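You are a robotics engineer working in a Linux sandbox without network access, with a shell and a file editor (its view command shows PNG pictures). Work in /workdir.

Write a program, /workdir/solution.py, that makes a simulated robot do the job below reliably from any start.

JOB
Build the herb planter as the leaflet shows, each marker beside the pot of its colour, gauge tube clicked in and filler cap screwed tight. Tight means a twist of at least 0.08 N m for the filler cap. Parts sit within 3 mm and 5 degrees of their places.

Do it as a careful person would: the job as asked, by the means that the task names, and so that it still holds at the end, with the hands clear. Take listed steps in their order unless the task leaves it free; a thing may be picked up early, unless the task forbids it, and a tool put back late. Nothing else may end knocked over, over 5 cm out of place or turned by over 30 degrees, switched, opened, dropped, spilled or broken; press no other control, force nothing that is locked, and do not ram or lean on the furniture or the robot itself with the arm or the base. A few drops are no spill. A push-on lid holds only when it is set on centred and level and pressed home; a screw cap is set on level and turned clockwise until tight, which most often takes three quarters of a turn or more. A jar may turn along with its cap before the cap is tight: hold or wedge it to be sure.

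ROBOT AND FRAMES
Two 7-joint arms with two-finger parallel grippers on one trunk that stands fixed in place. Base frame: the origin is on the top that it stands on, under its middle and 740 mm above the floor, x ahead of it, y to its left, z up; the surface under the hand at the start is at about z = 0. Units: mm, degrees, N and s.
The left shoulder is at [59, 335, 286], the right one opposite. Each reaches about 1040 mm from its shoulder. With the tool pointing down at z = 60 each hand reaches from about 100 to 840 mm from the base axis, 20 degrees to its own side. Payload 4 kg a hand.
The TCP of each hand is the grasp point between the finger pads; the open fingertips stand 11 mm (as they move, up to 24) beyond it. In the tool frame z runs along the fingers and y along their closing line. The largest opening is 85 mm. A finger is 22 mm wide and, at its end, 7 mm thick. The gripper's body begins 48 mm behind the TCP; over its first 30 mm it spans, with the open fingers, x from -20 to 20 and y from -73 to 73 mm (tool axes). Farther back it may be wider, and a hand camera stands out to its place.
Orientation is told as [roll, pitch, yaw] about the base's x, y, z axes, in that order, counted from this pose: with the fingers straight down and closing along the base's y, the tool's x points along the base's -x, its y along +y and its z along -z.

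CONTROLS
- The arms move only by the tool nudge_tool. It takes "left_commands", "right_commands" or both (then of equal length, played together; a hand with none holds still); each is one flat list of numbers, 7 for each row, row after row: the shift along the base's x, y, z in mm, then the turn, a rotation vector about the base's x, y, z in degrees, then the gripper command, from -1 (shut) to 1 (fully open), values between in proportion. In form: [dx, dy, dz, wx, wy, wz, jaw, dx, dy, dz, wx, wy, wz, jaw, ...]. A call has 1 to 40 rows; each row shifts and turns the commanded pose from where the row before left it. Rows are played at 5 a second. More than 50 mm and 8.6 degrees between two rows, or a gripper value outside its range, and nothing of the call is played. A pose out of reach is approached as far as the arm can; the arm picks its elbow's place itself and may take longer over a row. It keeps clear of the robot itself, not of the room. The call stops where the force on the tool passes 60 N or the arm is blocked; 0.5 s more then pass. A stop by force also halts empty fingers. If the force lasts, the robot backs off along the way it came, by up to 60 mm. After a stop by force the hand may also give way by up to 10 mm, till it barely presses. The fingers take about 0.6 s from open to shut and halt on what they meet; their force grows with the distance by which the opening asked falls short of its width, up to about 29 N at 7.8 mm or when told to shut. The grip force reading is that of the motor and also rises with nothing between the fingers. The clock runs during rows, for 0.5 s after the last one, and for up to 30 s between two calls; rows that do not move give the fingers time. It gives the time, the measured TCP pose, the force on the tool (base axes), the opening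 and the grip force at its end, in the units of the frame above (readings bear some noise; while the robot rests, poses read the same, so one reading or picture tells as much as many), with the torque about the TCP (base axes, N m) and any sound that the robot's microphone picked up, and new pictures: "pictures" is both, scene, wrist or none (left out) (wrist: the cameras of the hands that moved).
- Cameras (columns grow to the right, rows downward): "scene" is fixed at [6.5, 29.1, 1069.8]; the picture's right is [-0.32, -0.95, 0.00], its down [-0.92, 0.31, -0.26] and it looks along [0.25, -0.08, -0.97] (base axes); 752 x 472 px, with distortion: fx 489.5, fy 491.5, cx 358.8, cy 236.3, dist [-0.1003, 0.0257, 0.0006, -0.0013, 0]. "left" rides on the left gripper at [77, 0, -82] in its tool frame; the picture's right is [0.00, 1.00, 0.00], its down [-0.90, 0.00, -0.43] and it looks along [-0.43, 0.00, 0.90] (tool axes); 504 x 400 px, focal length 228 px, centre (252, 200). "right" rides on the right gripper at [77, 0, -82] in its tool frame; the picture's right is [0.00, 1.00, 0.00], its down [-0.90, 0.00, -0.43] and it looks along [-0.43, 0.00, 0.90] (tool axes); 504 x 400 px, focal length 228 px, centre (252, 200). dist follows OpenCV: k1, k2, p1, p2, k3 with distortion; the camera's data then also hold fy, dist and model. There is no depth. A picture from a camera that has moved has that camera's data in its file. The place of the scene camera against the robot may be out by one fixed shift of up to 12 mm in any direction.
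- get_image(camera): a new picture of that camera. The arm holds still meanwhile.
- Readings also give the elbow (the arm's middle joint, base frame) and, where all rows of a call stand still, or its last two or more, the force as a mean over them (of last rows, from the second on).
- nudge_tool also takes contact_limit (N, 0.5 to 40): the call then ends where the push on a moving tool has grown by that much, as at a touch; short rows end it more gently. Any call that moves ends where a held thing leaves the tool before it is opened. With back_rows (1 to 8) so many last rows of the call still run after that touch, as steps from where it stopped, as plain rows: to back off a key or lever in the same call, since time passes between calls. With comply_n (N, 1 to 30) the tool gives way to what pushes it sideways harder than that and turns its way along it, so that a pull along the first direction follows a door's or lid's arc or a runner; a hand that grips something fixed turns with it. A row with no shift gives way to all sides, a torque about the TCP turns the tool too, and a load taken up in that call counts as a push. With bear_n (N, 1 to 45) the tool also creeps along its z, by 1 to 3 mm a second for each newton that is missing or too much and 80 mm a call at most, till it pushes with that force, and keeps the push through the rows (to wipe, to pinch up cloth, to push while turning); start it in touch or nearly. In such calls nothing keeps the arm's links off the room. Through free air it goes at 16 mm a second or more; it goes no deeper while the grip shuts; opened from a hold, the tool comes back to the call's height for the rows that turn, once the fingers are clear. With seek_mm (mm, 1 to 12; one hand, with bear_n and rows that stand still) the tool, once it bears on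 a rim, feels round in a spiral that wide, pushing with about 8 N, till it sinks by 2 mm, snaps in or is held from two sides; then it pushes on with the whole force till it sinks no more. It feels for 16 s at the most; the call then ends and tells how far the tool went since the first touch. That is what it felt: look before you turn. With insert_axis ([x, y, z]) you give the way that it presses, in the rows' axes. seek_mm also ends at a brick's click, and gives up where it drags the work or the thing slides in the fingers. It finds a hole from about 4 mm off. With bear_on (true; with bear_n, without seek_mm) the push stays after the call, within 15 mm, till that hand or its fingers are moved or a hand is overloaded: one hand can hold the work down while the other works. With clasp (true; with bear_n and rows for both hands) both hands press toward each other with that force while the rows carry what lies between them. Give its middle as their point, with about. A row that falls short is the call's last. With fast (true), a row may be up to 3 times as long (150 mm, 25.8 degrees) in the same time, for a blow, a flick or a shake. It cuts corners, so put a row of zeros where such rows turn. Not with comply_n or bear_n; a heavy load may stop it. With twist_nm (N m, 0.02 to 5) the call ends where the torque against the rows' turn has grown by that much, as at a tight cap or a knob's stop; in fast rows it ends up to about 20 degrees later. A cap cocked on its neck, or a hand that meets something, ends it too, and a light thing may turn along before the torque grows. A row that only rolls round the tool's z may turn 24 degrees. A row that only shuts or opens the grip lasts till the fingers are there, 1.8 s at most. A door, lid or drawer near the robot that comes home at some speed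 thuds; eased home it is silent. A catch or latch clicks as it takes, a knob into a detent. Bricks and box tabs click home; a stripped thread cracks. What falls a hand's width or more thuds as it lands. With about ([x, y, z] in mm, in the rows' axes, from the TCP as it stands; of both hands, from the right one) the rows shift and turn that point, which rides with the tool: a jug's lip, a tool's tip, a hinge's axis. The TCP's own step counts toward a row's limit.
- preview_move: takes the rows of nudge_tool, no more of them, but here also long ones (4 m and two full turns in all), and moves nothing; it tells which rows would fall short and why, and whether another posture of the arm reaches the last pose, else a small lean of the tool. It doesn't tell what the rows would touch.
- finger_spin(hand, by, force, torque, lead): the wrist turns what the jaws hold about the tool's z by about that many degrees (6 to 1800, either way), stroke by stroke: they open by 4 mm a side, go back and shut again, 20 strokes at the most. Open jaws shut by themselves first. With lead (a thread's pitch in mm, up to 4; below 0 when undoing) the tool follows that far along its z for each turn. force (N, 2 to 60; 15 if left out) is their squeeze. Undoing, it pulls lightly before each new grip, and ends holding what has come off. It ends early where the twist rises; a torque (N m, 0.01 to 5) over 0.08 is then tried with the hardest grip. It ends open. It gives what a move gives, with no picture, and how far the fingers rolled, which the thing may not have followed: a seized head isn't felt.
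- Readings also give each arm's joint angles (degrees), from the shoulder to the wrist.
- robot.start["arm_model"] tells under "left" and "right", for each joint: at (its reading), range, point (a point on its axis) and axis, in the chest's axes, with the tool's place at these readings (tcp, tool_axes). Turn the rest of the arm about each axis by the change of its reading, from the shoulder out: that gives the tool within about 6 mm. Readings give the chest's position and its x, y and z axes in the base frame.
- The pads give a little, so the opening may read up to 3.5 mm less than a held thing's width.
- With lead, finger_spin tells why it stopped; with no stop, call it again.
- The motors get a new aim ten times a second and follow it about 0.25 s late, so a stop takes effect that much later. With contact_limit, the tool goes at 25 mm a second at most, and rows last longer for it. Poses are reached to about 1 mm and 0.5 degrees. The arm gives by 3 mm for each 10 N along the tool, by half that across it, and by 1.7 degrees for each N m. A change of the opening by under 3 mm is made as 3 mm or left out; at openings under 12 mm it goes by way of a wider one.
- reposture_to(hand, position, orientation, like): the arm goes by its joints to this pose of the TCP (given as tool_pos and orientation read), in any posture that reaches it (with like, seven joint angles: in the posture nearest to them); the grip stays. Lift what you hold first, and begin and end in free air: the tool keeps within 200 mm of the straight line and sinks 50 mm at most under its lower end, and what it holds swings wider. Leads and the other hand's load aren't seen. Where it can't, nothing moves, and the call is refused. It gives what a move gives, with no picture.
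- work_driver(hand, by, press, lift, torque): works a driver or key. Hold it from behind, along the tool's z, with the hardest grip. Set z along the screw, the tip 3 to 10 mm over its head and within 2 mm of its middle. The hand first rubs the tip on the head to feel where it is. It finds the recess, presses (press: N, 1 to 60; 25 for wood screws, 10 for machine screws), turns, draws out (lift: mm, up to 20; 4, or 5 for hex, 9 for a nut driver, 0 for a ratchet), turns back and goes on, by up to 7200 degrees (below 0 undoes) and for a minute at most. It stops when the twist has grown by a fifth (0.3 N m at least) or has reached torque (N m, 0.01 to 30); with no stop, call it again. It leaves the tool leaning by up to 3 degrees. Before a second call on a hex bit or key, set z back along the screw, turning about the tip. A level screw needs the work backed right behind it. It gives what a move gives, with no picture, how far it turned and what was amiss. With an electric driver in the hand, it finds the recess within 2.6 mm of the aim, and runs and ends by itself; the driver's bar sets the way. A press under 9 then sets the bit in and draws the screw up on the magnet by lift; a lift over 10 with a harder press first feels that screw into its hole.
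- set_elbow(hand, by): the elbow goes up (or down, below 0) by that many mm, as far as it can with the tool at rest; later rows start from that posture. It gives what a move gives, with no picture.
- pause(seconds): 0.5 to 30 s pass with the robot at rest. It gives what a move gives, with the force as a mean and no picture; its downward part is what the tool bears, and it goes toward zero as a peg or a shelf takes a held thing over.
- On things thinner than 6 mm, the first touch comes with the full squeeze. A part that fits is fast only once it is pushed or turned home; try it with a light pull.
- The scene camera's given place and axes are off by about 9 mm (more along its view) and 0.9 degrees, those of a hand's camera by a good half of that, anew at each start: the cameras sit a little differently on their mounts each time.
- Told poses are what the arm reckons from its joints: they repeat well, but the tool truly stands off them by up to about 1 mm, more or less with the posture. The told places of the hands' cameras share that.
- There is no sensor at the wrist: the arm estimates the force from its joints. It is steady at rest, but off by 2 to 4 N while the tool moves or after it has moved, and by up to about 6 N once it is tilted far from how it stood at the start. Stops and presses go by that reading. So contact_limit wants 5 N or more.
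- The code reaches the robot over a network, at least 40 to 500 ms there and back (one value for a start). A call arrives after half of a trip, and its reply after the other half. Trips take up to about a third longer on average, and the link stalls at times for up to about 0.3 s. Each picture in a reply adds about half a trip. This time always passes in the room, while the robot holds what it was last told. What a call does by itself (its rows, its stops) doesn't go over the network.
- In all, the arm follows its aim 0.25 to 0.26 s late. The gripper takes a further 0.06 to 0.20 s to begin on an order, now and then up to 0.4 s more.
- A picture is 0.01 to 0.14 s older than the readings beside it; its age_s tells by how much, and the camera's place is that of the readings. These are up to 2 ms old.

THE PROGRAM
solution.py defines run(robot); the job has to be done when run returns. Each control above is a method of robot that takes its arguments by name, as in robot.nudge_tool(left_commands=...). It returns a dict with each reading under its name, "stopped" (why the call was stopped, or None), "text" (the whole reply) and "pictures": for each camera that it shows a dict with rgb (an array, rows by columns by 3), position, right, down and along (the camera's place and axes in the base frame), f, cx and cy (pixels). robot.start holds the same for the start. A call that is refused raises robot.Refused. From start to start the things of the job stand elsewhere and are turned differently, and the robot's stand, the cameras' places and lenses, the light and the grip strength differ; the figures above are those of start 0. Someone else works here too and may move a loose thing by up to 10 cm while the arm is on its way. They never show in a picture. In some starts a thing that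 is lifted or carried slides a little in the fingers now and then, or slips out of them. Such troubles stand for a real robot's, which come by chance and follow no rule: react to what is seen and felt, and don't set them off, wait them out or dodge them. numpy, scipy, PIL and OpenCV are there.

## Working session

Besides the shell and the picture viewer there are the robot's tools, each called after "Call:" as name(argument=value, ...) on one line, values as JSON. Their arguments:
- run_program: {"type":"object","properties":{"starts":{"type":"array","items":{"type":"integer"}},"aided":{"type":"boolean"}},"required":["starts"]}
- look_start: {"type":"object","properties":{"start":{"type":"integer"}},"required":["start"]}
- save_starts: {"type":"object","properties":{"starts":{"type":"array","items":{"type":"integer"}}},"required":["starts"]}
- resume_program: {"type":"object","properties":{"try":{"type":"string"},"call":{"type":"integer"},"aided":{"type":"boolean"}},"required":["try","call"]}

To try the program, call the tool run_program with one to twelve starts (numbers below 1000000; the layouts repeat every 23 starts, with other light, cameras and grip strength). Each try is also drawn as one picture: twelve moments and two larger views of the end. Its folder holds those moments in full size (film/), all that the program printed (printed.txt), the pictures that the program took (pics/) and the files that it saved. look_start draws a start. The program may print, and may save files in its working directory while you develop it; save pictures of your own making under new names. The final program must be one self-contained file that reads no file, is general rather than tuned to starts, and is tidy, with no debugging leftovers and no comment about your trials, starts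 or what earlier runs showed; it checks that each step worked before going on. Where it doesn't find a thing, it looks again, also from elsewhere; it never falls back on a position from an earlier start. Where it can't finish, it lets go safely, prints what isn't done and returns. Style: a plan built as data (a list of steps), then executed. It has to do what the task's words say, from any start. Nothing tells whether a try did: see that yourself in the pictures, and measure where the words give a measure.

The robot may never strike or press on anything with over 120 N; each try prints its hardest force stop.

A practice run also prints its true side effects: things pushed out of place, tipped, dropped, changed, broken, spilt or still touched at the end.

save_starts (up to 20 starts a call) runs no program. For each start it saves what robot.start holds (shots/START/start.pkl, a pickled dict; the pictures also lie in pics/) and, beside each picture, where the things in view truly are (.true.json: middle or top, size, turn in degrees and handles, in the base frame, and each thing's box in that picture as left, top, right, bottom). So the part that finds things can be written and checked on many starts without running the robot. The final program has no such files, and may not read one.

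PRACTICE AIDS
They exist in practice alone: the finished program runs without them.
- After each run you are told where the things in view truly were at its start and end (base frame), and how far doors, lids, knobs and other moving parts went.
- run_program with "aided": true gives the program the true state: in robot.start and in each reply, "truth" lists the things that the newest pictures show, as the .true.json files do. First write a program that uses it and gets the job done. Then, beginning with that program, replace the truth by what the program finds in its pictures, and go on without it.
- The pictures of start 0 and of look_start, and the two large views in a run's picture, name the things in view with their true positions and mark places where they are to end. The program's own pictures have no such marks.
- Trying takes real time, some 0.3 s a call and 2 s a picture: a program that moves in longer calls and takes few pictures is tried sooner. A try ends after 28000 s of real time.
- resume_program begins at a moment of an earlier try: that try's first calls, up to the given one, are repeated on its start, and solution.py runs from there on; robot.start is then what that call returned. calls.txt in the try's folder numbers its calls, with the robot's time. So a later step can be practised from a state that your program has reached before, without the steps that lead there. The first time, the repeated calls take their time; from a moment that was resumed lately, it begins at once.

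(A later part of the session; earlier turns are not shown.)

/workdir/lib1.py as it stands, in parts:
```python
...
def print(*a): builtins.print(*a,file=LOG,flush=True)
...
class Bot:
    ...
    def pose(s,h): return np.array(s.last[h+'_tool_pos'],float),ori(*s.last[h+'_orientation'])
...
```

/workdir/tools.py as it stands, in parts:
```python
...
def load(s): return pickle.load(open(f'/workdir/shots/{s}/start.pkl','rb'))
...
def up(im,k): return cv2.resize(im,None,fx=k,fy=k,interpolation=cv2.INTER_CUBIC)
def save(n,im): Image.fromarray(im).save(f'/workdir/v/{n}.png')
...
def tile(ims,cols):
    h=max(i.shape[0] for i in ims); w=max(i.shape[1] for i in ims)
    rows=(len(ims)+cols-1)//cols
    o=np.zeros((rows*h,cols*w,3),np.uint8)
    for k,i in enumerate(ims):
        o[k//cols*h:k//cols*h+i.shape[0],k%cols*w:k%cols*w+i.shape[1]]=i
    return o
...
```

```bash
cd /workdir; grep -v '^go' runs/004_start0/log.txt | head -42 | cut -c1-170; python3 -c "
from tools import *
L=lambda n: pickle.load(open(f'runs/004_start0/{n}.pkl','rb'))
save('a',tile([L(n)['rgb'] for n in ['tank0','tank3','tank5','tankc0','deck0','deck1','deck2','deck3','deck4']],3))
save('b',tile([up(L(n)['rgb'][110:290,162:342].copy(),2.1) for n in ['tube0','tube1','cap0','cap1','wick0','float0','float1','mg0','mg1','mp0','mp1','po0','po1','do0','do1','tankc1']],4))
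"
```

```text
left [399.7, 350.1, 300.5] [-0.1, -0.1, 0.0] F [1.1, 0.6, 0.2] w 85.2 0.2 [-44.8, 9.4, -47.5, 100.9, 7.1, 72.8, 175.6] t 2.0
right [379.5, -188.0, 250.0] [0.1, -0.1, 0.0] F [1.0, -0.1, -0.9] w 85.2 0.0 [-14.7, 14.4, -47.0, 106.2, 11.6, 64.2, 143.5] t 3.6
right [270.6, -188.4, 163.0] [-0.1, -0.1, 0.1] F [-0.3, -1.2, -1.1] w 85.2 0.0 [-10.1, 10.1, -49.0, 130.7, 11.4, 43.2, 133.2] t 5.5
right [338.5, -187.6, 132.6] [0.0, 25.2, 0.0] F [0.3, -1.7, -1.6] w 85.2 0.1 [-8.6, 39.4, -42.3, 104.5, 13.5, 67.7, 140.8] t 7.8
right [287.2, -157.7, 163.4] [0.1, 0.0, -60.2] F [-0.1, -1.2, -0.2] w 85.2 0.0 [14.2, 11.0, -26.1, 126.5, 7.0, 43.7, 74.8] t 11.0
right [305.4, -114.7, 148.6] [0.0, -15.1, -90.0] F [-0.2, -2.0, 0.4] w 85.2 0.1 [42.6, 23.7, -10.1, 112.4, 15.8, 57.4, 27.7] t 13.5
right [306.0, -186.4, 147.3] [-0.1, 9.9, -120.0] F [-1.0, 0.0, -2.6] w 85.2 0.0 [16.4, 7.3, -7.9, 135.9, -10.0, 29.2, 44.3] t 16.2
right [340.0, -187.7, 162.7] [-0.2, 0.2, -179.9] F [0.5, -0.3, -0.9] w 85.2 0.1 [30.0, 12.6, 3.9, 122.9, -1.3, 44.3, -25.0] t 19.4
right [305.8, -190.6, 147.3] [0.2, 9.9, 120.1] F [0.8, -0.8, -1.0] w 85.2 0.0 [52.4, 12.3, 14.7, 129.1, 10.2, 41.0, -105.7] t 23.0
right [304.8, -248.6, 154.4] [-0.1, -9.8, 89.8] F [1.8, -0.1, -1.4] w 85.2 0.0 [26.4, 6.4, 21.9, 135.1, -19.2, 39.6, -79.9] t 25.5
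right [359.3, -187.5, 200.4] [0.5, -0.1, -179.7] F [1.4, -1.3, -1.8] w 85.2 0.1 [30.4, 11.1, 5.6, 115.9, -0.9, 53.4, -24.1] t 29.6
right [333.1, -250.2, 64.4] [0.0, 0.1, 179.7] F [0.2, 1.0, 4.9] w 86.0 1.4 [21.3, 24.4, 6.8, 135.4, -8.1, 20.4, -7.9] t 31.4
right [322.6, -189.7, 58.9] [-0.4, 9.6, -179.9] F [1.1, 0.1, -1.7] w 85.2 0.2 [43.7, 24.6, 13.9, 141.6, -9.8, 6.1, -21.8] t 33.4
right [380.3, -249.6, 200.5] [0.1, 0.2, -90.1] F [-0.3, 0.1, -1.3] w 85.2 0.1 [1.0, 11.5, -14.9, 115.8, 3.5, 53.0, 72.2] t 37.4
right [449.8, -217.3, 62.8] [0.0, 0.2, -90.2] F [0.7, -0.9, -1.7] w 85.2 0.0 [7.9, 34.5, -11.1, 112.8, 11.0, 33.6, 63.5] t 39.4
right [458.9, -214.3, 64.1] [0.1, -0.3, -44.8] F [0.8, -1.8, -0.7] w 85.2 0.0 [-0.2, 37.1, -23.7, 110.8, 24.3, 36.8, 96.3] t 42.1
right [449.9, -132.0, 63.4] [-0.3, 0.1, -89.8] F [1.0, -1.9, -2.1] w 85.2 0.1 [19.6, 37.1, -10.2, 106.4, 9.6, 37.5, 54.8] t 45.0
right [449.5, -93.8, 77.1] [0.0, -25.1, -90.1] F [0.9, -0.4, 1.0] w 85.2 0.2 [43.8, 46.9, 1.0, 86.5, 19.1, 65.6, 36.1] t 47.4
right [400.2, -399.7, 200.4] [0.3, 0.1, -90.1] F [0.9, -0.2, -1.0] w 85.2 0.1 [-13.7, 12.8, -2.1, 113.6, 0.4, 53.4, 101.3] t 50.7
right [452.9, -388.4, 76.5] [-0.2, -10.0, -90.0] F [0.9, -0.7, -1.3] w 85.2 0.0 [3.0, 31.7, 5.4, 115.0, 12.8, 34.1, 80.9] t 52.5
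right [440.7, -560.9, 200.3] [0.4, 0.0, -90.0] F [1.1, -1.2, -1.7] w 85.2 0.0 [-33.2, 24.3, -2.4, 96.2, 0.9, 59.2, 120.6] t 55.3
right [439.9, -608.8, 120.1] [-0.2, 0.2, -90.0] F [-0.2, 0.1, -0.5] w 85.2 0.1 [-36.7, 33.9, -0.3, 96.9, 0.2, 49.4, 126.3] t 57.0
right [439.7, -575.7, 113.5] [0.0, -25.1, -90.2] F [1.4, -0.4, 0.0] w 85.2 0.0 [-1.1, 31.3, 22.1, 114.3, 25.1, 30.1, 88.0] t 59.4
right [399.3, -560.2, 219.1] [0.1, 0.0, -179.9] F [-0.1, -0.6, -1.9] w 85.2 0.0 [-11.2, 20.2, 31.0, 101.5, -11.6, 61.5, 46.3] t 63.5
right [227.9, -534.9, 154.3] [0.1, 0.1, -179.9] F [0.6, -1.1, -1.3] w 85.2 0.1 [-20.6, 8.5, 34.3, 132.2, -7.3, 40.9, 60.2] t 65.5
right [163.4, -535.1, 113.2] [-0.4, 25.2, -179.9] F [1.3, 0.3, -1.2] w 85.2 0.0 [-151.0, 41.4, -78.7, 144.9, 40.1, 24.9, 41.5] t 71.6
right [235.8, -497.3, 125.5] [0.4, -15.6, -135.1] F [0.1, -1.5, -0.2] w 85.2 0.0 [-73.6, 26.8, -63.4, 134.8, 48.1, 53.7, 19.4] t 75.0
right [194.8, -532.1, 128.3] [0.1, 10.3, 135.0] F [0.6, -0.2, -1.0] w 85.2 0.0 [-110.7, 9.9, -56.0, 144.4, 18.2, 20.7, -5.7] t 79.0
right [197.4, -561.3, 143.7] [-0.1, 0.0, 90.0] F [0.7, -0.6, -1.6] w 85.2 0.0 [-94.5, 14.2, -40.8, 130.6, 14.5, 39.4, -46.7] t 82.0
right [400.1, -500.3, 300.0] [-0.2, -0.2, -179.8] F [-0.3, -0.6, -1.0] w 85.2 0.0 [-74.4, 23.1, -67.2, 94.0, 21.5, 77.7, 4.3] t 86.0
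left [440.0, 70.5, 117.0] [0.0, 0.0, -0.1] F [0.6, -0.7, -0.7] w 85.2 0.0 [9.7, 39.2, -38.6, 98.6, 29.7, 52.8, 119.6] t 88.8
left [445.3, 35.6, 111.2] [0.2, -20.1, 90.0] F [-0.1, 1.1, -0.7] w 85.2 0.2 [41.7, 45.7, -7.6, 79.5, 19.7, 71.7, 33.2] t 92.9
left [445.9, 70.0, 198.1] [-0.5, -0.1, 90.2] F [-0.8, 0.8, 0.4] w 85.2 0.0 [23.8, 27.9, -15.4, 92.1, 8.7, 60.8, 48.1] t 95.0
left [461.7, 209.4, 122.0] [0.2, 0.2, -0.2] F [0.2, -1.2, -0.1] w 85.2 0.1 [-7.8, 33.7, -35.8, 106.1, 25.7, 48.8, 139.3] t 98.5
left [467.3, 174.0, 115.4] [0.2, -20.0, 90.1] F [-0.4, -0.8, 0.1] w 85.2 0.1 [30.7, 37.5, -2.8, 95.5, 21.1, 60.4, 44.1] t 102.6
left [466.9, 209.3, 203.4] [-0.4, -0.2, 89.9] F [1.1, -0.2, -1.2] w 85.2 0.2 [10.0, 22.0, -9.0, 99.7, 4.3, 58.3, 69.5] t 104.7
left [352.8, 113.8, 134.7] [0.2, 0.1, 0.0] F [-0.3, 0.6, 0.9] w 85.2 0.0 [11.6, 25.5, -33.0, 115.4, 19.5, 44.7, 123.9] t 108.2
left [358.4, 80.3, 128.1] [0.0, -20.1, 90.1] F [1.4, -1.2, 0.1] w 85.2 0.1 [48.5, 34.1, -2.1, 99.2, 15.5, 63.3, 30.5] t 112.2
left [357.8, 115.0, 215.3] [0.0, 0.1, 89.7] F [-1.1, -0.3, 1.8] w 85.2 0.0 [29.8, 14.3, -7.1, 108.4, 1.9, 57.3, 52.6] t 114.3
left [375.2, 298.7, 119.3] [-0.2, 0.3, 0.2] F [0.0, 0.1, 1.1] w 85.2 0.0 [-9.1, 20.0, -17.9, 125.1, 9.7, 36.4, 164.2] t 117.7
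left [381.4, 263.6, 112.6] [0.2, -20.2, 89.9] F [0.2, 0.1, -0.4] w 85.2 0.0 [41.1, 26.9, 17.4, 119.5, 15.0, 44.4, 53.6] t 121.8
left [379.4, 298.5, 200.9] [-0.1, 0.0, 89.9] F [1.3, -0.4, 0.1] w 85.2 0.0 [9.8, 9.5, 5.2, 117.7, -1.1, 52.7, 86.1] t 123.9
```

View /workdir/v/a.png

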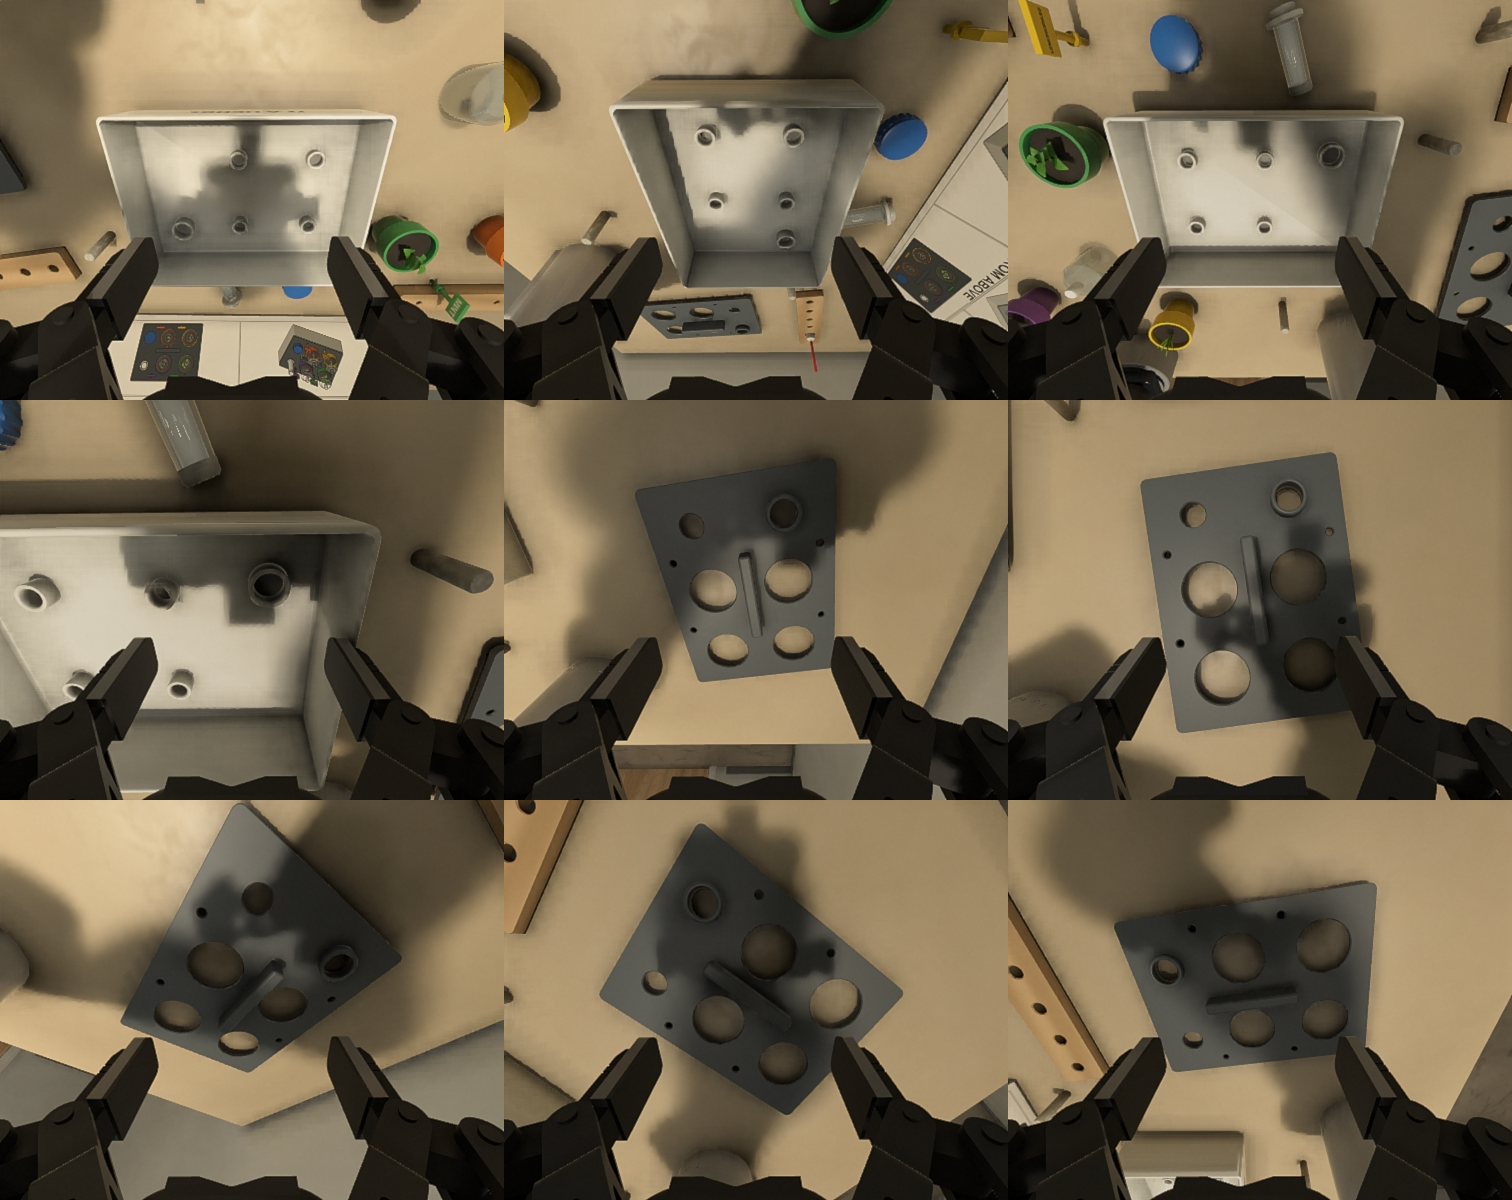

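View /workdir/v/b.png

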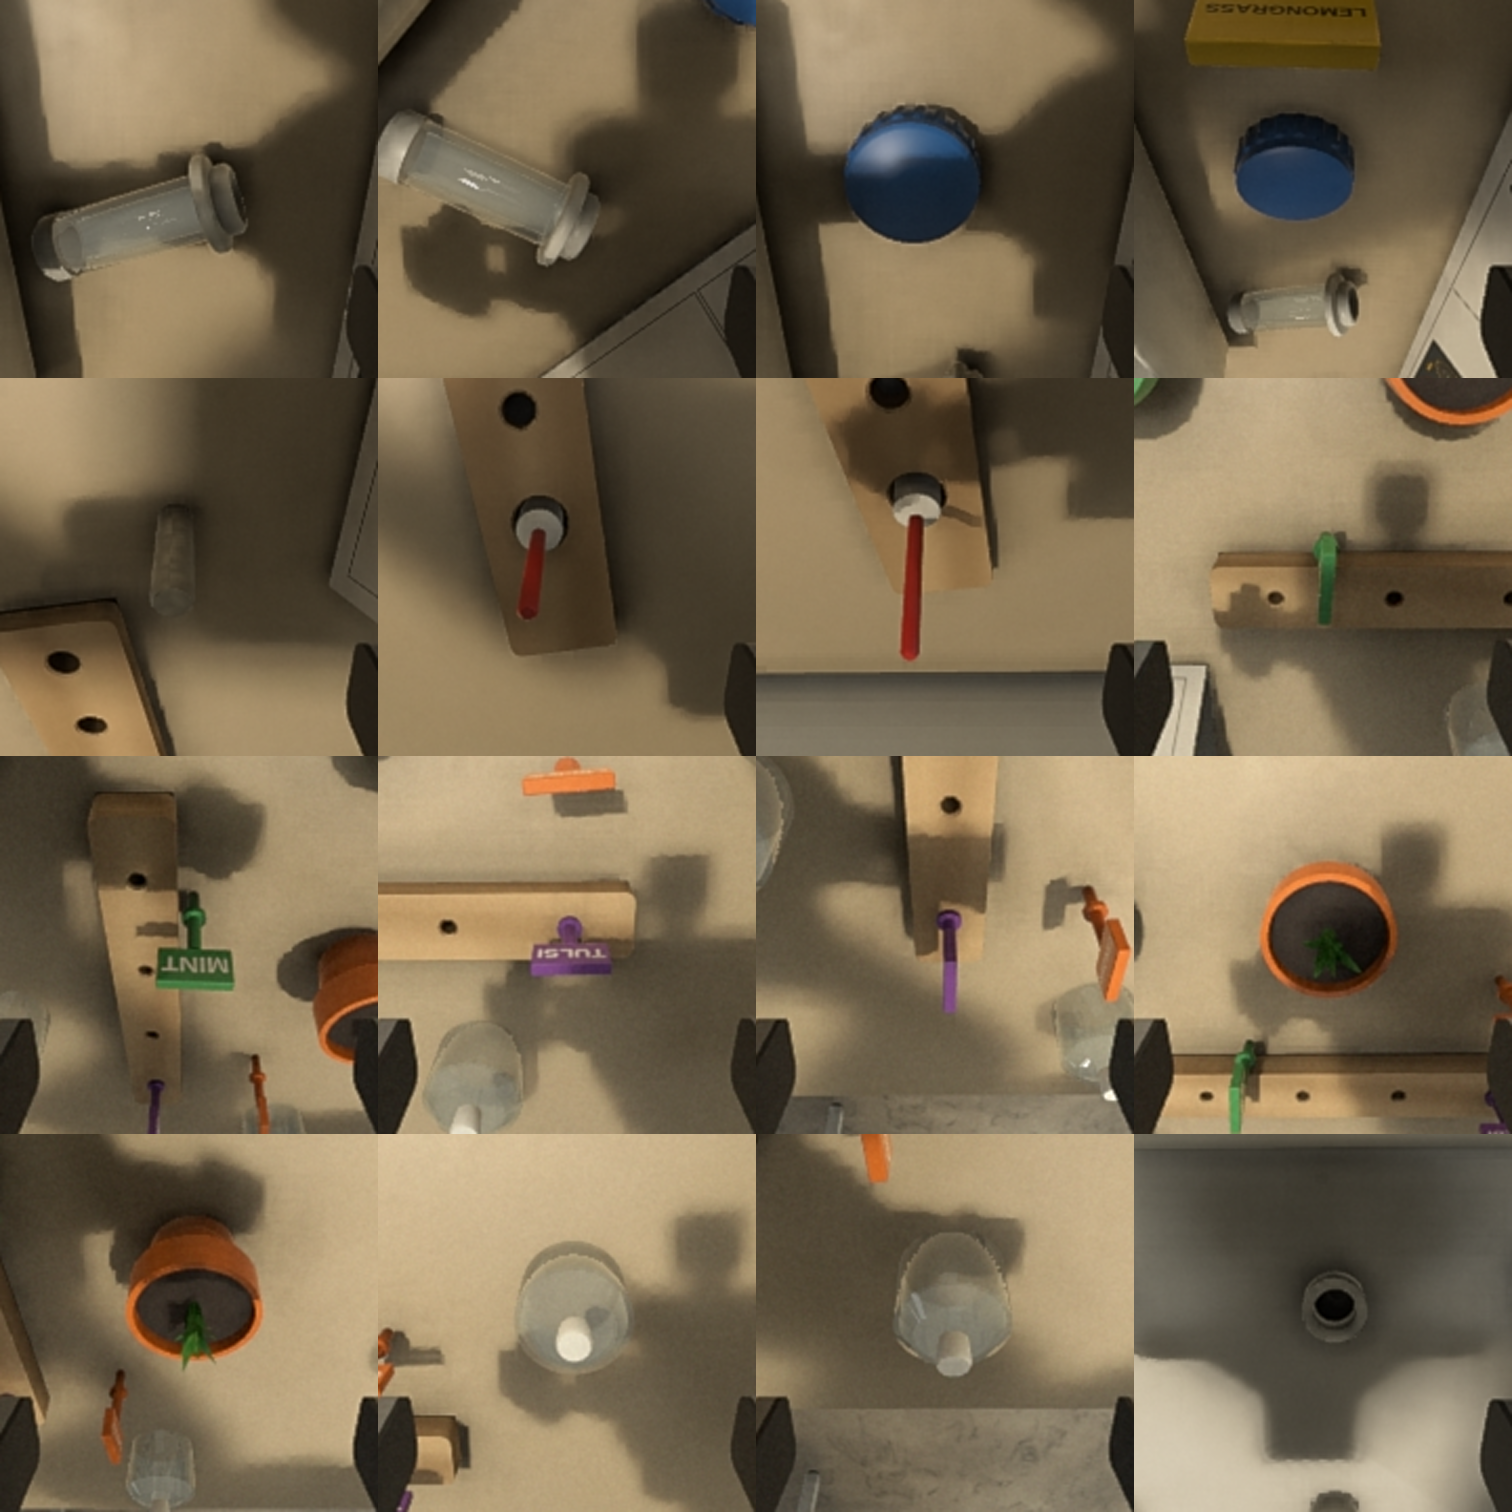

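```bash
cd /workdir; cat > a2.py <<'EOF'
from tools import *
L=lambda n: pickle.load(open(f'runs/004_start0/{n}.pkl','rb'))
def chroma(rgb,sg=0.8):
    f=cv2.GaussianBlur(rgb.astype(np.float32),(0,0),sg)+4
    l=np.log(f)
    return l[...,0]-l[...,2], l[...,1]-(l[...,0]+l[...,2])/2
ims=[]
for p in [L('tank5'),L('wick0'),load(7)['pictures']['right'],load(13)['pictures']['left'],load(14)['pictures']['right'],load(11)['pictures']['right']]:
    a,b=chroma(p['rgb'])
    m=np.median(a[:200]); print(m,np.median(b[:200]))
    ims+= [p['rgb'], cv2.cvtColor(np.clip(128+(a-m)*400,0,255).astype(np.uint8),cv2.COLOR_GRAY2RGB)]
save('a',tile(ims,4))
g=lambda im:np.clip(255*(im/255.)**0.5,0,255).astype(np.uint8)
save('b',up(g(load(11)['pictures']['left']['rgb'][200:]),3))
EOF
python3 a2.py
```

```text
0.42022157 0.07058811
0.40530062 0.07001662
0.29664946 0.07212901
0.29789567 0.07591152
0.4275465 0.026809692
0.3669982 0.034465075
```

View /workdir/v/a.png

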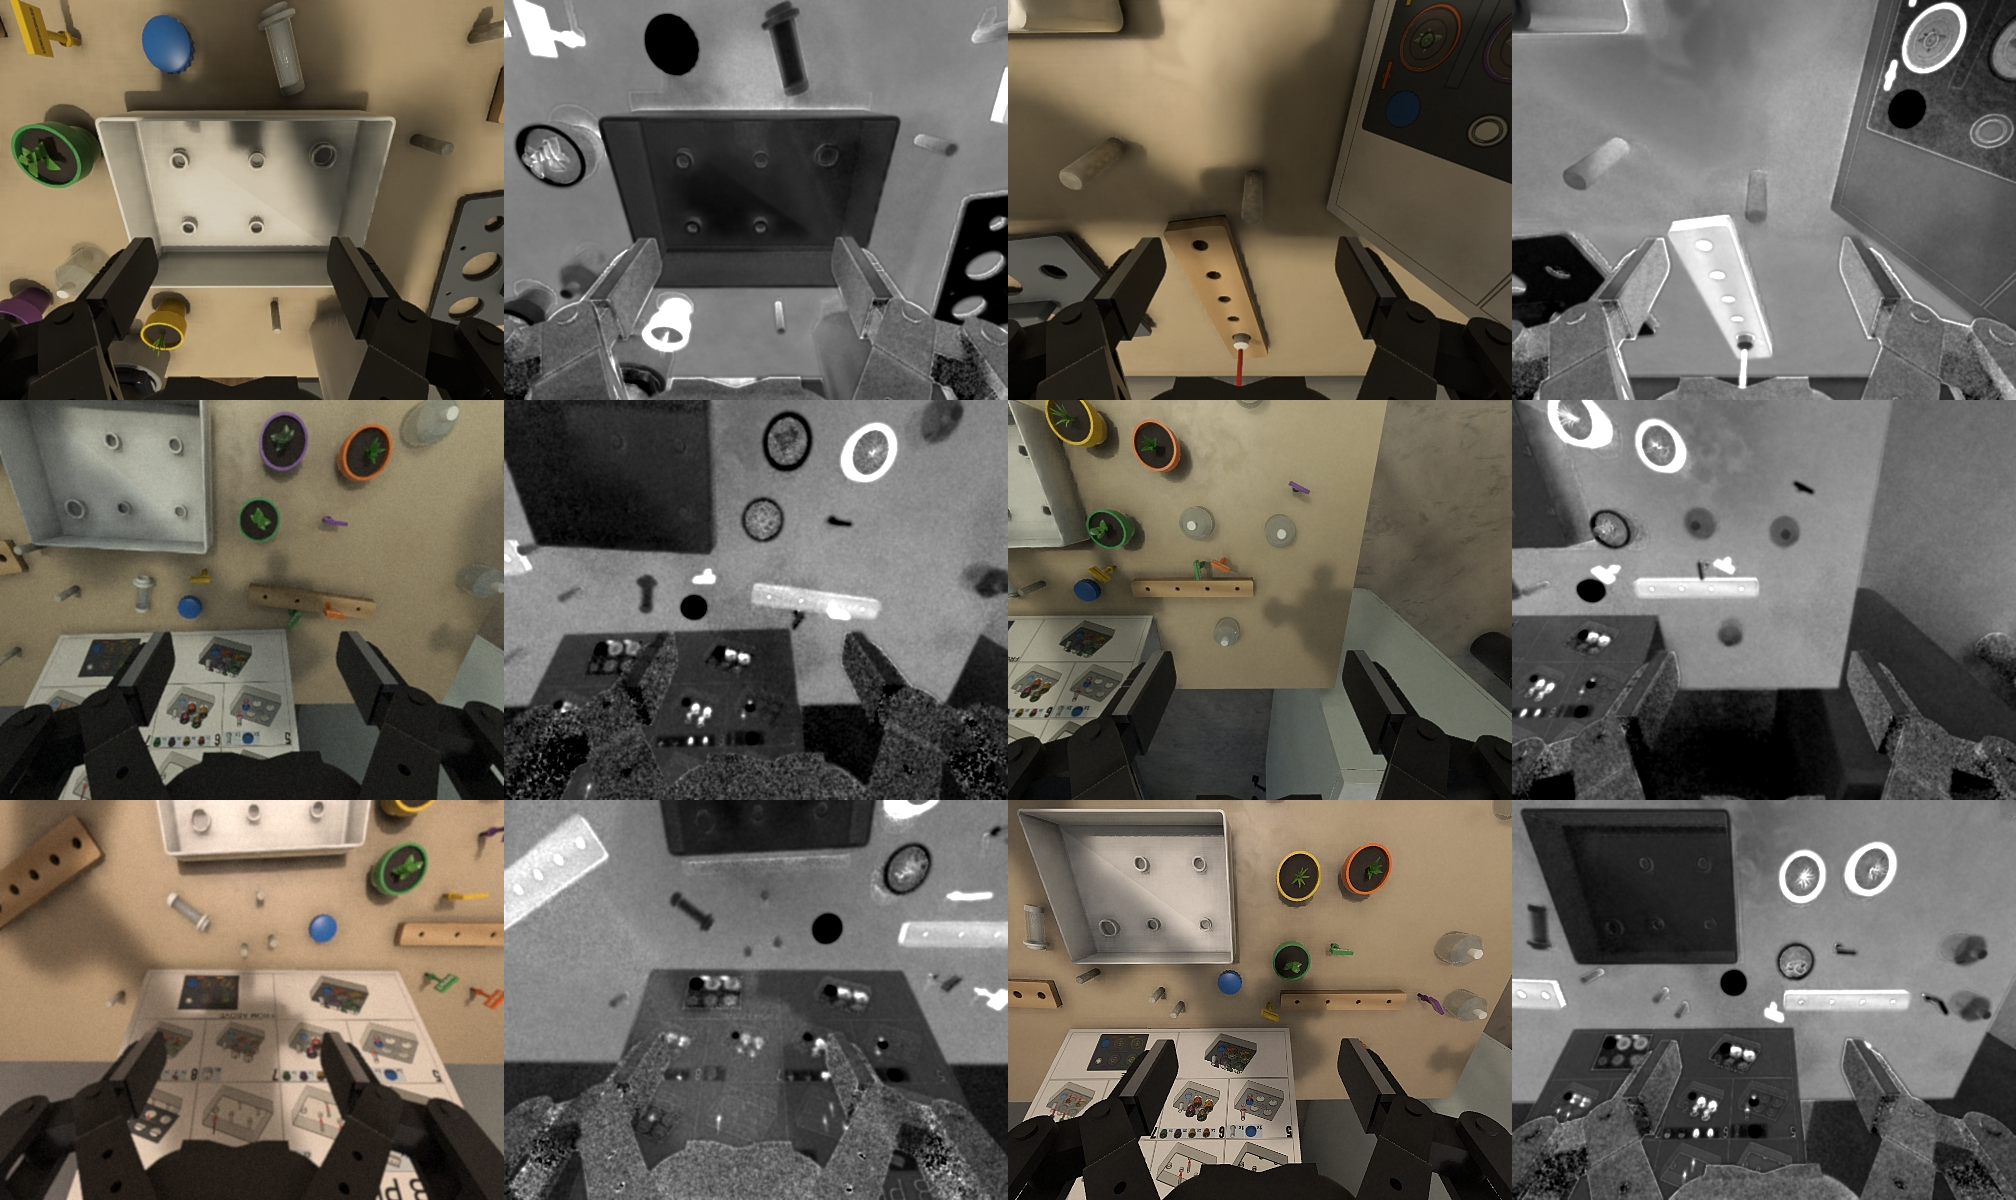

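View /workdir/v/b.png

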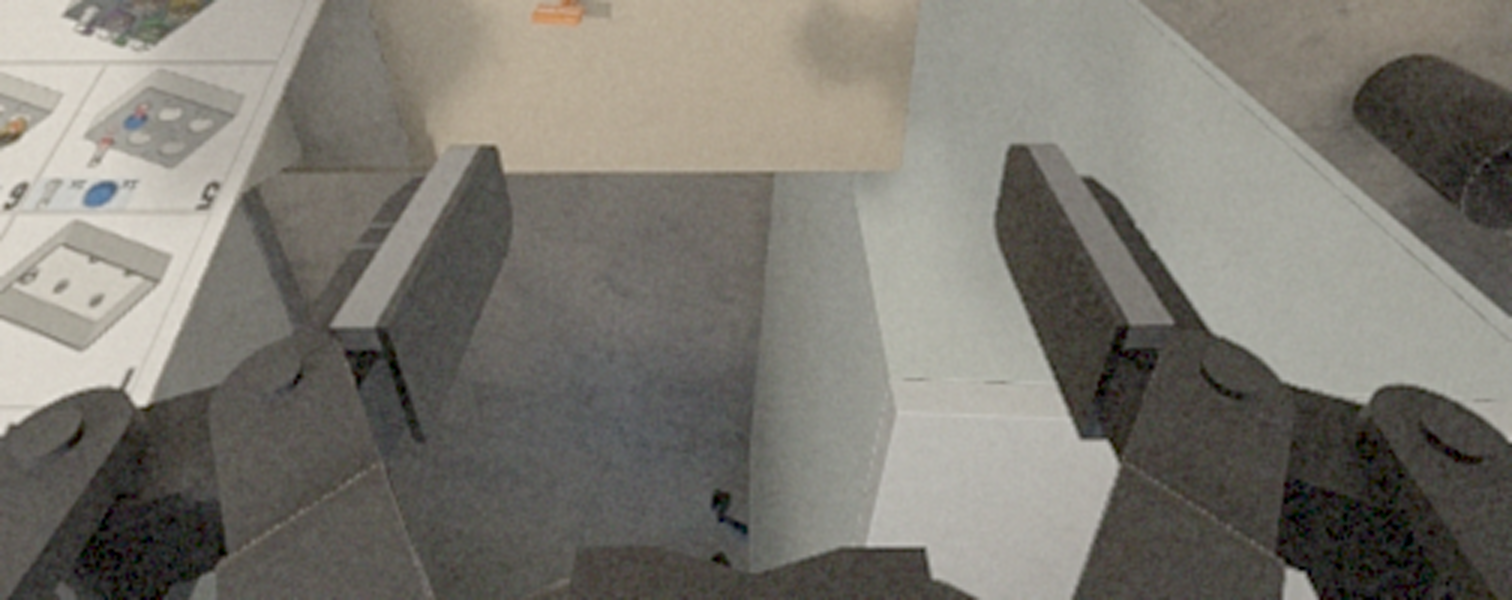

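```bash
cd /workdir; cat > a3.py <<'EOF'
from tools import *
import glob
from scipy.spatial.transform import Rotation as Rot
np.set_printoptions(precision=2,suppress=True,linewidth=160)
R0=np.diag([-1.,1,-1])
def ori(r,p,y): return Rot.from_euler('xyz',[r,p,y],degrees=True).as_matrix()@R0
def mount(p,t,R):
    C=np.array([p['right'],p['down'],p['along']]).T
    M=R.T@C; a=np.radians(25.5)
    N=np.array([[0,1,0],[-np.cos(a),0,-np.sin(a)],[-np.sin(a),0,np.cos(a)]]).T
    return R.T@(p['position']-t), Rot.from_matrix(M@N.T).as_rotvec(degrees=True)
for f in sorted(glob.glob('runs/004_start0/*.pkl'))[::3]:
    p=pickle.load(open(f,'rb')); print(f[-12:],p['hand'],*mount(p,*p['tool']))
for i in range(6):
    s=load(i)
    for h in ('left','right'): print(i,h,*mount(s['pictures'][h],np.array(s[h+'_tool_pos']),ori(*s[h+'_orientation'])))
m=load(0)['arm_model']['right']; P=np.array(m['point']); print(np.linalg.norm(np.diff(P,axis=0),axis=1), np.linalg.norm(P[3]-P[1]),np.linalg.norm(P[5]-P[3]),np.linalg.norm(P[5]-m['tcp']))
EOF
python3 a3.py; grep -n "allow\|text" runs/004_start0/log.txt | head; tail -22 runs/004_start0/log.txt | head -5
```

```text
rt0/cap0.pkl right [ 76.14   0.04 -82.17] [-0.01  0.08 -0.14]
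t0/deck1.pkl right [ 77.27   0.79 -81.79] [ 0.01 -0.13 -0.04]
t0/deck4.pkl right [ 77.4    0.36 -82.1 ] [-0.02  0.04 -0.23]
0/float0.pkl right [ 76.49   0.11 -82.23] [-0.03 -0.02 -0.16]
art0/mg1.pkl left [ 77.42  -0.32 -81.47] [-0.02  0.07 -0.08]
art0/po0.pkl left [ 75.84  -0.42 -81.17] [ 0.06  0.06 -0.13]
t0/tank1.pkl right [ 77.41  -0.3  -81.83] [ 0.12 -0.07 -0.14]
t0/tank4.pkl right [ 76.67  -0.29 -81.84] [ 0.01 -0.   -0.16]
t0/tank7.pkl right [ 77.25  -0.06 -82.15] [-0.06  0.1  -0.17]
t0/tube0.pkl right [ 76.29  -0.07 -82.33] [-0.04  0.02 -0.09]
0 left [ 76.3  -0.5 -81.3] [ 0.05  0.02 -0.08]
0 right [ 76.96  -0.42 -82.14] [ 0.02  0.04 -0.08]
1 left [ 76.26   0.56 -81.33] [-0.06  0.01 -0.01]
1 right [ 76.6   0.1 -82.1] [-0.03 -0.03  0.06]
2 left [ 75.9   -0.03 -80.9 ] [-0.02  0.02 -0.08]
2 right [ 76.2   -0.53 -82.1 ] [-0.02  0.07 -0.1 ]
3 left [ 77.8   -0.74 -81.  ] [-0.06  0.13 -0.05]
3 right [ 77.7   0.3 -82.3] [-0.06  0.07  0.03]
4 left [ 77.76   0.54 -80.74] [0.04 0.11 0.05]
4 right [ 76.7    0.94 -82.6 ] [0.1  0.1  0.05]
5 left [ 76.7  -1.  -81. ] [ 0.04  0.01 -0.02]
5 right [ 77.41  -0.46 -82.07] [ 0.1   0.1  -0.04]
[128.41 210.56 210.43 208.54 105.92 167.5 ] 420.82567649800075 314.43100992109544 309.50084006348027
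102:left joints allow a turn about the tool's z of: [90.0, -340.0]
go [380 299 200] 90 0
left [379.4, 298.5, 200.9] [-0.1, 0.0, 89.9] F [1.3, -0.4, 0.1] w 85.2 0.0 [9.8, 9.5, 5.2, 117.7, -1.1, 52.7, 86.1] t 123.9
t: 123.9
left_tool_pos: [379.4, 298.5, 200.9]
left_orientation: [-0.1, 0.0, 89.9]
```

```bash
cd /workdir; mkdir -p src; cat > src/10_geom.py <<'EOF'
import cv2
import numpy as np
from scipy import ndimage
from scipy.spatial.transform import Rotation

# ---------------------------------------------------------------- frames

UP = np.array([0.0, 0.0, 1.0])
TOOL_DOWN = np.diag([-1.0, 1.0, -1.0])


def vec(*values):
    return np.array(values, float)


def unit(v):
    return v / np.maximum(np.linalg.norm(v, axis=-1, keepdims=True), 1e-9)


def wrap(angle, period=360.0):
    return (angle + period / 2) % period - period / 2


def heading(v):
    return float(np.degrees(np.arctan2(v[1], v[0])))


def angle_between(a, b):
    return float(np.degrees(np.arccos(np.clip(unit(a) @ unit(b), -1, 1))))


def turn(rotvec):
    """Rotation matrix of a rotation vector in degrees."""
    return cv2.Rodrigues(np.radians(np.asarray(rotvec, float)))[0]


def rotvec_of(matrix):
    return Rotation.from_matrix(matrix).as_rotvec(degrees=True)


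class Pose:
    """A rigid placement: rotation matrix R and position p."""

    def __init__(self, R=None, p=(0, 0, 0)):
        self.R = np.eye(3) if R is None else np.asarray(R, float)
        self.p = np.asarray(p, float)

    def __matmul__(self, other):
        return Pose(self.R @ other.R, self.R @ other.p + self.p)

    def __call__(self, points):
        return np.asarray(points, float) @ self.R.T + self.p

    def inv(self):
        return Pose(self.R.T, -self.R.T @ self.p)

    def shifted(self, shift):
        return Pose(self.R, self.p + shift)

    def raised(self, dz):
        return self.shifted(UP * dz)

    @property
    def yaw(self):
        return heading(self.R[:, 0])

    @property
    def tilt(self):
        return angle_between(self.R[:, 2], UP)


def upright(x, y, z=0.0, yaw=0.0):
    return Pose(turn([0, 0, yaw]), (x, y, z))


def tool_pose(p, yaw, pitch=0.0):
    """Fingers down, leaned about their closing line by pitch, then turned by yaw."""
    return Pose(turn([0, 0, yaw]) @ turn([0, pitch, 0]) @ TOOL_DOWN, p)


# ---------------------------------------------------------------- shapes

class Shape:
    """A part as upright cones and boxes, with the edges that a camera can see of it."""

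    def __init__(self, step=3.0):
        self.step = step
        self.cones, self.boxes, self.flanks = [], [], []
        self.points, self.tangents = np.zeros((0, 3)), np.zeros((0, 3))

    def _add(self, points, tangents):
        self.points = np.vstack([self.points, points])
        self.tangents = np.vstack([self.tangents, tangents])
        return self

    def ring(self, r, z, at=(0, 0), count=None):
        count = count or int(np.clip(2 * np.pi * r / self.step, 16, 48))
        a = np.arange(count) * 2 * np.pi / count
        c, s = np.cos(a), np.sin(a)
        return self._add(np.c_[at[0] + r * c, at[1] + r * s, z + 0 * a], np.c_[-s, c, 0 * a])

    def line(self, a, b, count=None):
        a, b = vec(*a), vec(*b)
        count = count or int(np.clip(np.linalg.norm(b - a) / self.step, 2, 36))
        t = (np.arange(count)[:, None] + 1.0) / (count + 1)
        return self._add(a + t * (b - a), np.tile(unit(b - a), (count, 1)))

    def rectangle(self, hx, hy, z, at=(0, 0), corner=0.0):
        x, y = at
        for s in (-1, 1):
            self.line((x - hx + corner, y + s * hy, z), (x + hx - corner, y + s * hy, z))
            self.line((x + s * hx, y - hy + corner, z), (x + s * hx, y + hy - corner, z))
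        return self

    def cone(self, z0, z1, r0, r1=None, at=(0, 0), rings=(True, True), solid=True):
        r1 = r0 if r1 is None else r1
        self.flanks.append((*at, z0, z1, r0, r1, int(np.clip(round((z1 - z0) / self.step), 1, 16))))
        if solid:
            self.cones.append((*at, z0, z1, min(r0, r1)))
        for wanted, r, z in zip(rings, (r0, r1), (z0, z1)):
            if wanted:
                self.ring(r, z, at)
        return self

    def box(self, z0, z1, hx, hy, at=(0, 0), edges=True):
        x, y = at
        self.boxes.append((x - hx, y - hy, z0, x + hx, y + hy, z1))
        if edges:
            self.rectangle(hx, hy, z0, at).rectangle(hx, hy, z1, at)
            for sx in (-hx, hx):
                for sy in (-hy, hy):
                    self.line((x + sx, y + sy, z0), (x + sx, y + sy, z1))
        return self

    def outline(self, eye):
        """Edge points and their directions as seen from eye, all in the part's frame."""
        points, tangents = [self.points], [self.tangents]
        for x, y, z0, z1, r0, r1, count in self.flanks:
            slope = (r1 - r0) / (z1 - z0)
            away = max(np.hypot(eye[0] - x, eye[1] - y), 1e-6)
            half = np.arccos(np.clip((r0 + slope * (eye[2] - z0)) / away, -1, 1))
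            z = z0 + (np.arange(count) + 0.5) * (z1 - z0) / count
            r = r0 + slope * (z - z0)
            for a in np.arctan2(eye[1] - y, eye[0] - x) + vec(-half, half):
                points.append(np.c_[x + r * np.cos(a), y + r * np.sin(a), z])
                tangents.append(np.tile(unit(vec(slope * np.cos(a), slope * np.sin(a), 1)), (count, 1)))
        return np.vstack(points), np.vstack(tangents)

    def hides(self, points, eye, skin=0.25):
        """Which points the solids hide from eye, all in the part's frame."""
        ray = eye - points
        ray = np.where(np.abs(ray) < 1e-6, 1e-6, ray)
        hidden = np.zeros(len(points), bool)
        for box in self.boxes:
            a, b = (vec(*box[:3]) + skin - points) / ray, (vec(*box[3:]) - skin - points) / ray
            hidden |= np.maximum(np.minimum(a, b).max(1), 0) < np.minimum(np.maximum(a, b).min(1), 1)
        flat = (ray[:, :2] ** 2).sum(1)
        for x, y, z0, z1, r in self.cones:
            off = points[:, :2] - (x, y)
            mid = -(off * ray[:, :2]).sum(1) / flat
            reach = np.sqrt(np.maximum(mid ** 2 - ((off ** 2).sum(1) - (r - skin) ** 2) / flat, 0))
            a, b = (z0 + skin - points[:, 2]) / ray[:, 2], (z1 - skin - points[:, 2]) / ray[:, 2]
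            hidden |= (np.maximum(np.maximum(np.minimum(a, b), mid - reach), 0)
                       < np.minimum(np.minimum(np.maximum(a, b), mid + reach), 1))
        return hidden
EOF
cat > dev.py <<'EOF'
# offline helpers for measuring geometry
from tools import *
exec(open('/workdir/src/10_geom.py').read())
np.set_printoptions(precision=2,suppress=True,linewidth=170)
TILT=np.radians(25.5)
MOUNT=Pose(np.array([[0,1,0],[-np.cos(TILT),0,-np.sin(TILT)],[-np.sin(TILT),0,np.cos(TILT)]]).T,[77,0,-82])
def sample(img,uv):
    sh=uv.shape[:-1]; m=uv.reshape(-1,uv.shape[-2],2).astype(np.float32)
    return cv2.remap(img,m,None,cv2.INTER_LINEAR,borderMode=cv2.BORDER_CONSTANT).reshape(*sh,-1)
class V:
    def __init__(s,p,usetool=False):
        s.p=p; s.rgb=p['rgb']; s.f=p['f']; s.c0=vec(p['cx']-.5,p['cy']-.5)
        C=np.array([p['right'],p['down'],p['along']]).T; u,_,vt=np.linalg.svd(C)
        s.told=Pose(u@vt,p['position'])
        if usetool: s.told=Pose(p['tool'][1],p['tool'][0])@MOUNT
        s.cam=s.told
        f=cv2.GaussianBlur(s.rgb.astype(np.float32),(0,0),0.6)/vec(1.2,1.03,.8).astype(np.float32)
        L=f.mean(2); F=np.dstack([L,1.5*(f[...,0]-f[...,2]),2*(f[...,1]-(f[...,0]+f[...,2])/2)])
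        s.norm=cv2.GaussianBlur(L,(0,0),5)+12
        s.gx=cv2.Sobel(F,cv2.CV_32F,1,0)/8; s.gy=cv2.Sobel(F,cv2.CV_32F,0,1)/8
        m=np.ones(L.shape,np.float32); m[:3]=m[-3:]=0; m[:,:3]=m[:,-3:]=0; s.border=m.copy()
        cv2.fillPoly(m,[np.int32([[0,290],[130,222],[172,228],[172,280],[140,365],[364,365],[320,280],[320,228],[370,222],[504,290],[504,400],[0,400]])],0)
        s.free=m
    def px(s,X,cam=None):
        q=(cam or s.cam).inv()(X); return q[...,:2]/np.maximum(q[...,2:],1)*s.f+s.c0
def match(v,uv,n,r):
    s=np.arange(-r-1,r+1.01,.5); P=uv[:,None]+s[None,:,None]*n[:,None]
    gx,gy=sample(v.gx,P),sample(v.gy,P)
    gn=np.sqrt(((gx*n[:,None,:1]+gy*n[:,None,1:])**2).sum(2)); gt=np.sqrt(((gx*n[:,None,1:]-gy*n[:,None,:1])**2).sum(2))
    k=sample(v.norm,uv[None])[0]+1e-3
    m=np.maximum(gn-gt,0)/k
    pk=(gn[:,1:-1]>=gn[:,:-2])&(gn[:,1:-1]>gn[:,2:])
    q=m[:,1:-1]; q=q/(q+.03)
    sc=pk*q*np.exp(-.5*(s[1:-1]/(r*.7))**2)
    j=sc.argmax(1); i=np.arange(len(j))
    a,b,c=gn[i,j],gn[i,j+1],gn[i,j+2]
    d=s[j+1]+.5*np.clip(.5*(a-c)/np.minimum(a-2*b+c,-1e-6),-.5,.5)
    return d,np.where(sc[i,j]>0,q[i,j],0)
def gfit(fn,x0,prior,views,radii=(8,6,4,3,2,2,1.5,1.5),verbose=True):
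    """fn(x,view,full) -> uv (and normals, visible)"""
    x0=np.array(x0,float); x=x0.copy(); prior=np.array(prior,float); act=np.nonzero(prior>0)[0]
    for r in radii:
        Js,ds,ws=[],[],[]
        for v in views:
            uv,n,vis=fn(x,v,True); uv,n=uv[vis],n[vis]
            if not len(uv): continue
            d,w=match(v,uv,n,r)
            J=np.zeros((len(uv),len(act)))
            for c,k in enumerate(act):
                if hasattr(fn,'skip') and fn.skip(k,v): continue
                y=x.copy(); y[k]+=1e-3; J[:,c]=((fn(y,v,False)[vis]-uv)*n).sum(1)/1e-3
            Js.append(J);ds.append(d);ws.append(w)
        J,d,w=np.vstack(Js),np.concatenate(ds),np.concatenate(ws); dx=np.zeros(len(act))
        for _ in range(5):
            e=d-J@dx; W=w/(1+(e/(r*.3))**2)**2/.5**2
            H=J.T@(J*W[:,None])+np.diag(prior[act]**-2.)
            dx=np.linalg.solve(H,J.T@(W*d)+(x0-x)[act]/prior[act]**2)
        x[act]+=dx
    e=d-J@dx
    if verbose: print('n',len(e),'medabs',np.median(np.abs(e[w>.3])).round(3),'found',(w>.3).mean().round(2))
    sd=np.zeros(len(x)); sd[act]=np.sqrt(np.diag(np.linalg.inv(H)))
    return x,sd
def edges(shape,pose,v,cam,full,mask=None):
    eye=pose.inv()(cam.p); P,T=shape.outline(eye); uv=v.px(pose(P),cam)
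    if not full: return uv
    t=unit(v.px(pose(P+.1*T),cam)-uv); n=np.c_[-t[:,1],t[:,0]]
    vis=~shape.hides(P,eye)&(sample(v.free if mask is None else mask,uv[None])[0,:,0]>.9)
    return uv,n,vis
def corr(x): return Pose(turn(x[3:6]),x[:3])
def draw(v,uv,k=3,box=None,gamma=.7):
    im=up(np.clip(255*(v.rgb/255.)**gamma,0,255).astype(np.uint8),k)
    for p in uv: cv2.circle(im,tuple(np.int32(((p+.5)*k-.5)*8)),8,(255,0,0),-1,cv2.LINE_AA,3)
    if box=='auto':
        a=np.maximum(uv.min(0)-12,0).astype(int)*k;b=(uv.max(0)+12).astype(int)*k; im=im[a[1]:b[1],a[0]:b[0]]
    return im
def LP(run,n): return pickle.load(open(f'/workdir/runs/{run}/{n}.pkl','rb'))
EOF
cat > a4.py <<'EOF'
from dev import *
def deck(g):
    s=Shape(4); zt=g[0]
    for sg in (-1,1):
        s.line((-105,sg*g[2],zt),(105,sg*g[2],zt),30); s.line((sg*g[1],-80,zt),(sg*g[1],80,zt),24)
    for x in (g[3],g[4]):
        for y in (-g[5],g[5]): s.ring(g[6],zt,(x,y),32)
    s.ring(g[9],zt,(g[7],g[8]),24)
    for x in (g[10],g[11]):
        for y in (-g[12],g[12]): s.ring(g[13],zt,(x,y),12)
    return s
G=[8,115,88,-70,10,40,23,77,44,10.5,-34,45,73,3.5]
for usetool in (False,True):
    vs=[V(LP('004_start0',f'deck{k}'),usetool) for k in range(5)]
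    def fn(x,v,full): return edges(deck(x[9:]),upright(x[6],x[7],0,x[8]),v,v.told@corr(x),full)
    x,sd=gfit(fn,[0]*6+[197,-535,8]+G,[5]*3+[1]*3+[3,3,2]+[2,0,0]+[3]*11,vs,(12,12,8,8,6,4,3,2,2,1.5,1.5))
    print(x,sd,sep='\n')
ims=[]
for v in vs[:4]:
    uv,n,vis=fn(x,v,True); ims.append(draw(v,uv[vis],2,'auto'))
save('a',tile(ims,2))
EOF
python3 a4.py
```

```text
n 1445 medabs 0.227 found 0.93
[   4.8     3.07    4.72   -0.54   -0.05    0.22  196.87 -535.84    8.17   11.52  115.     88.    -70.16   10.32   40.24   24.74   78.1    45.16   11.38  -37.18   42.71
   71.09    0.01]
[0.33 0.22 0.13 0.05 0.08 0.17 0.06 0.05 0.18 0.12 0.   0.   0.09 0.09 0.05 0.04 0.11 0.1  0.06 0.16 0.14 0.16 0.07]
n 1444 medabs 0.293 found 0.92
[   5.62    2.64    5.68   -0.59   -0.18    0.44  197.36 -535.29    7.85   10.68  115.     88.    -70.23   10.12   40.26   24.76   78.02   45.03   11.38  -37.27   42.38
   71.13    0.01]
[0.35 0.24 0.13 0.05 0.09 0.17 0.06 0.05 0.18 0.12 0.   0.   0.1  0.09 0.05 0.04 0.11 0.11 0.07 0.17 0.16 0.18 0.08]
```

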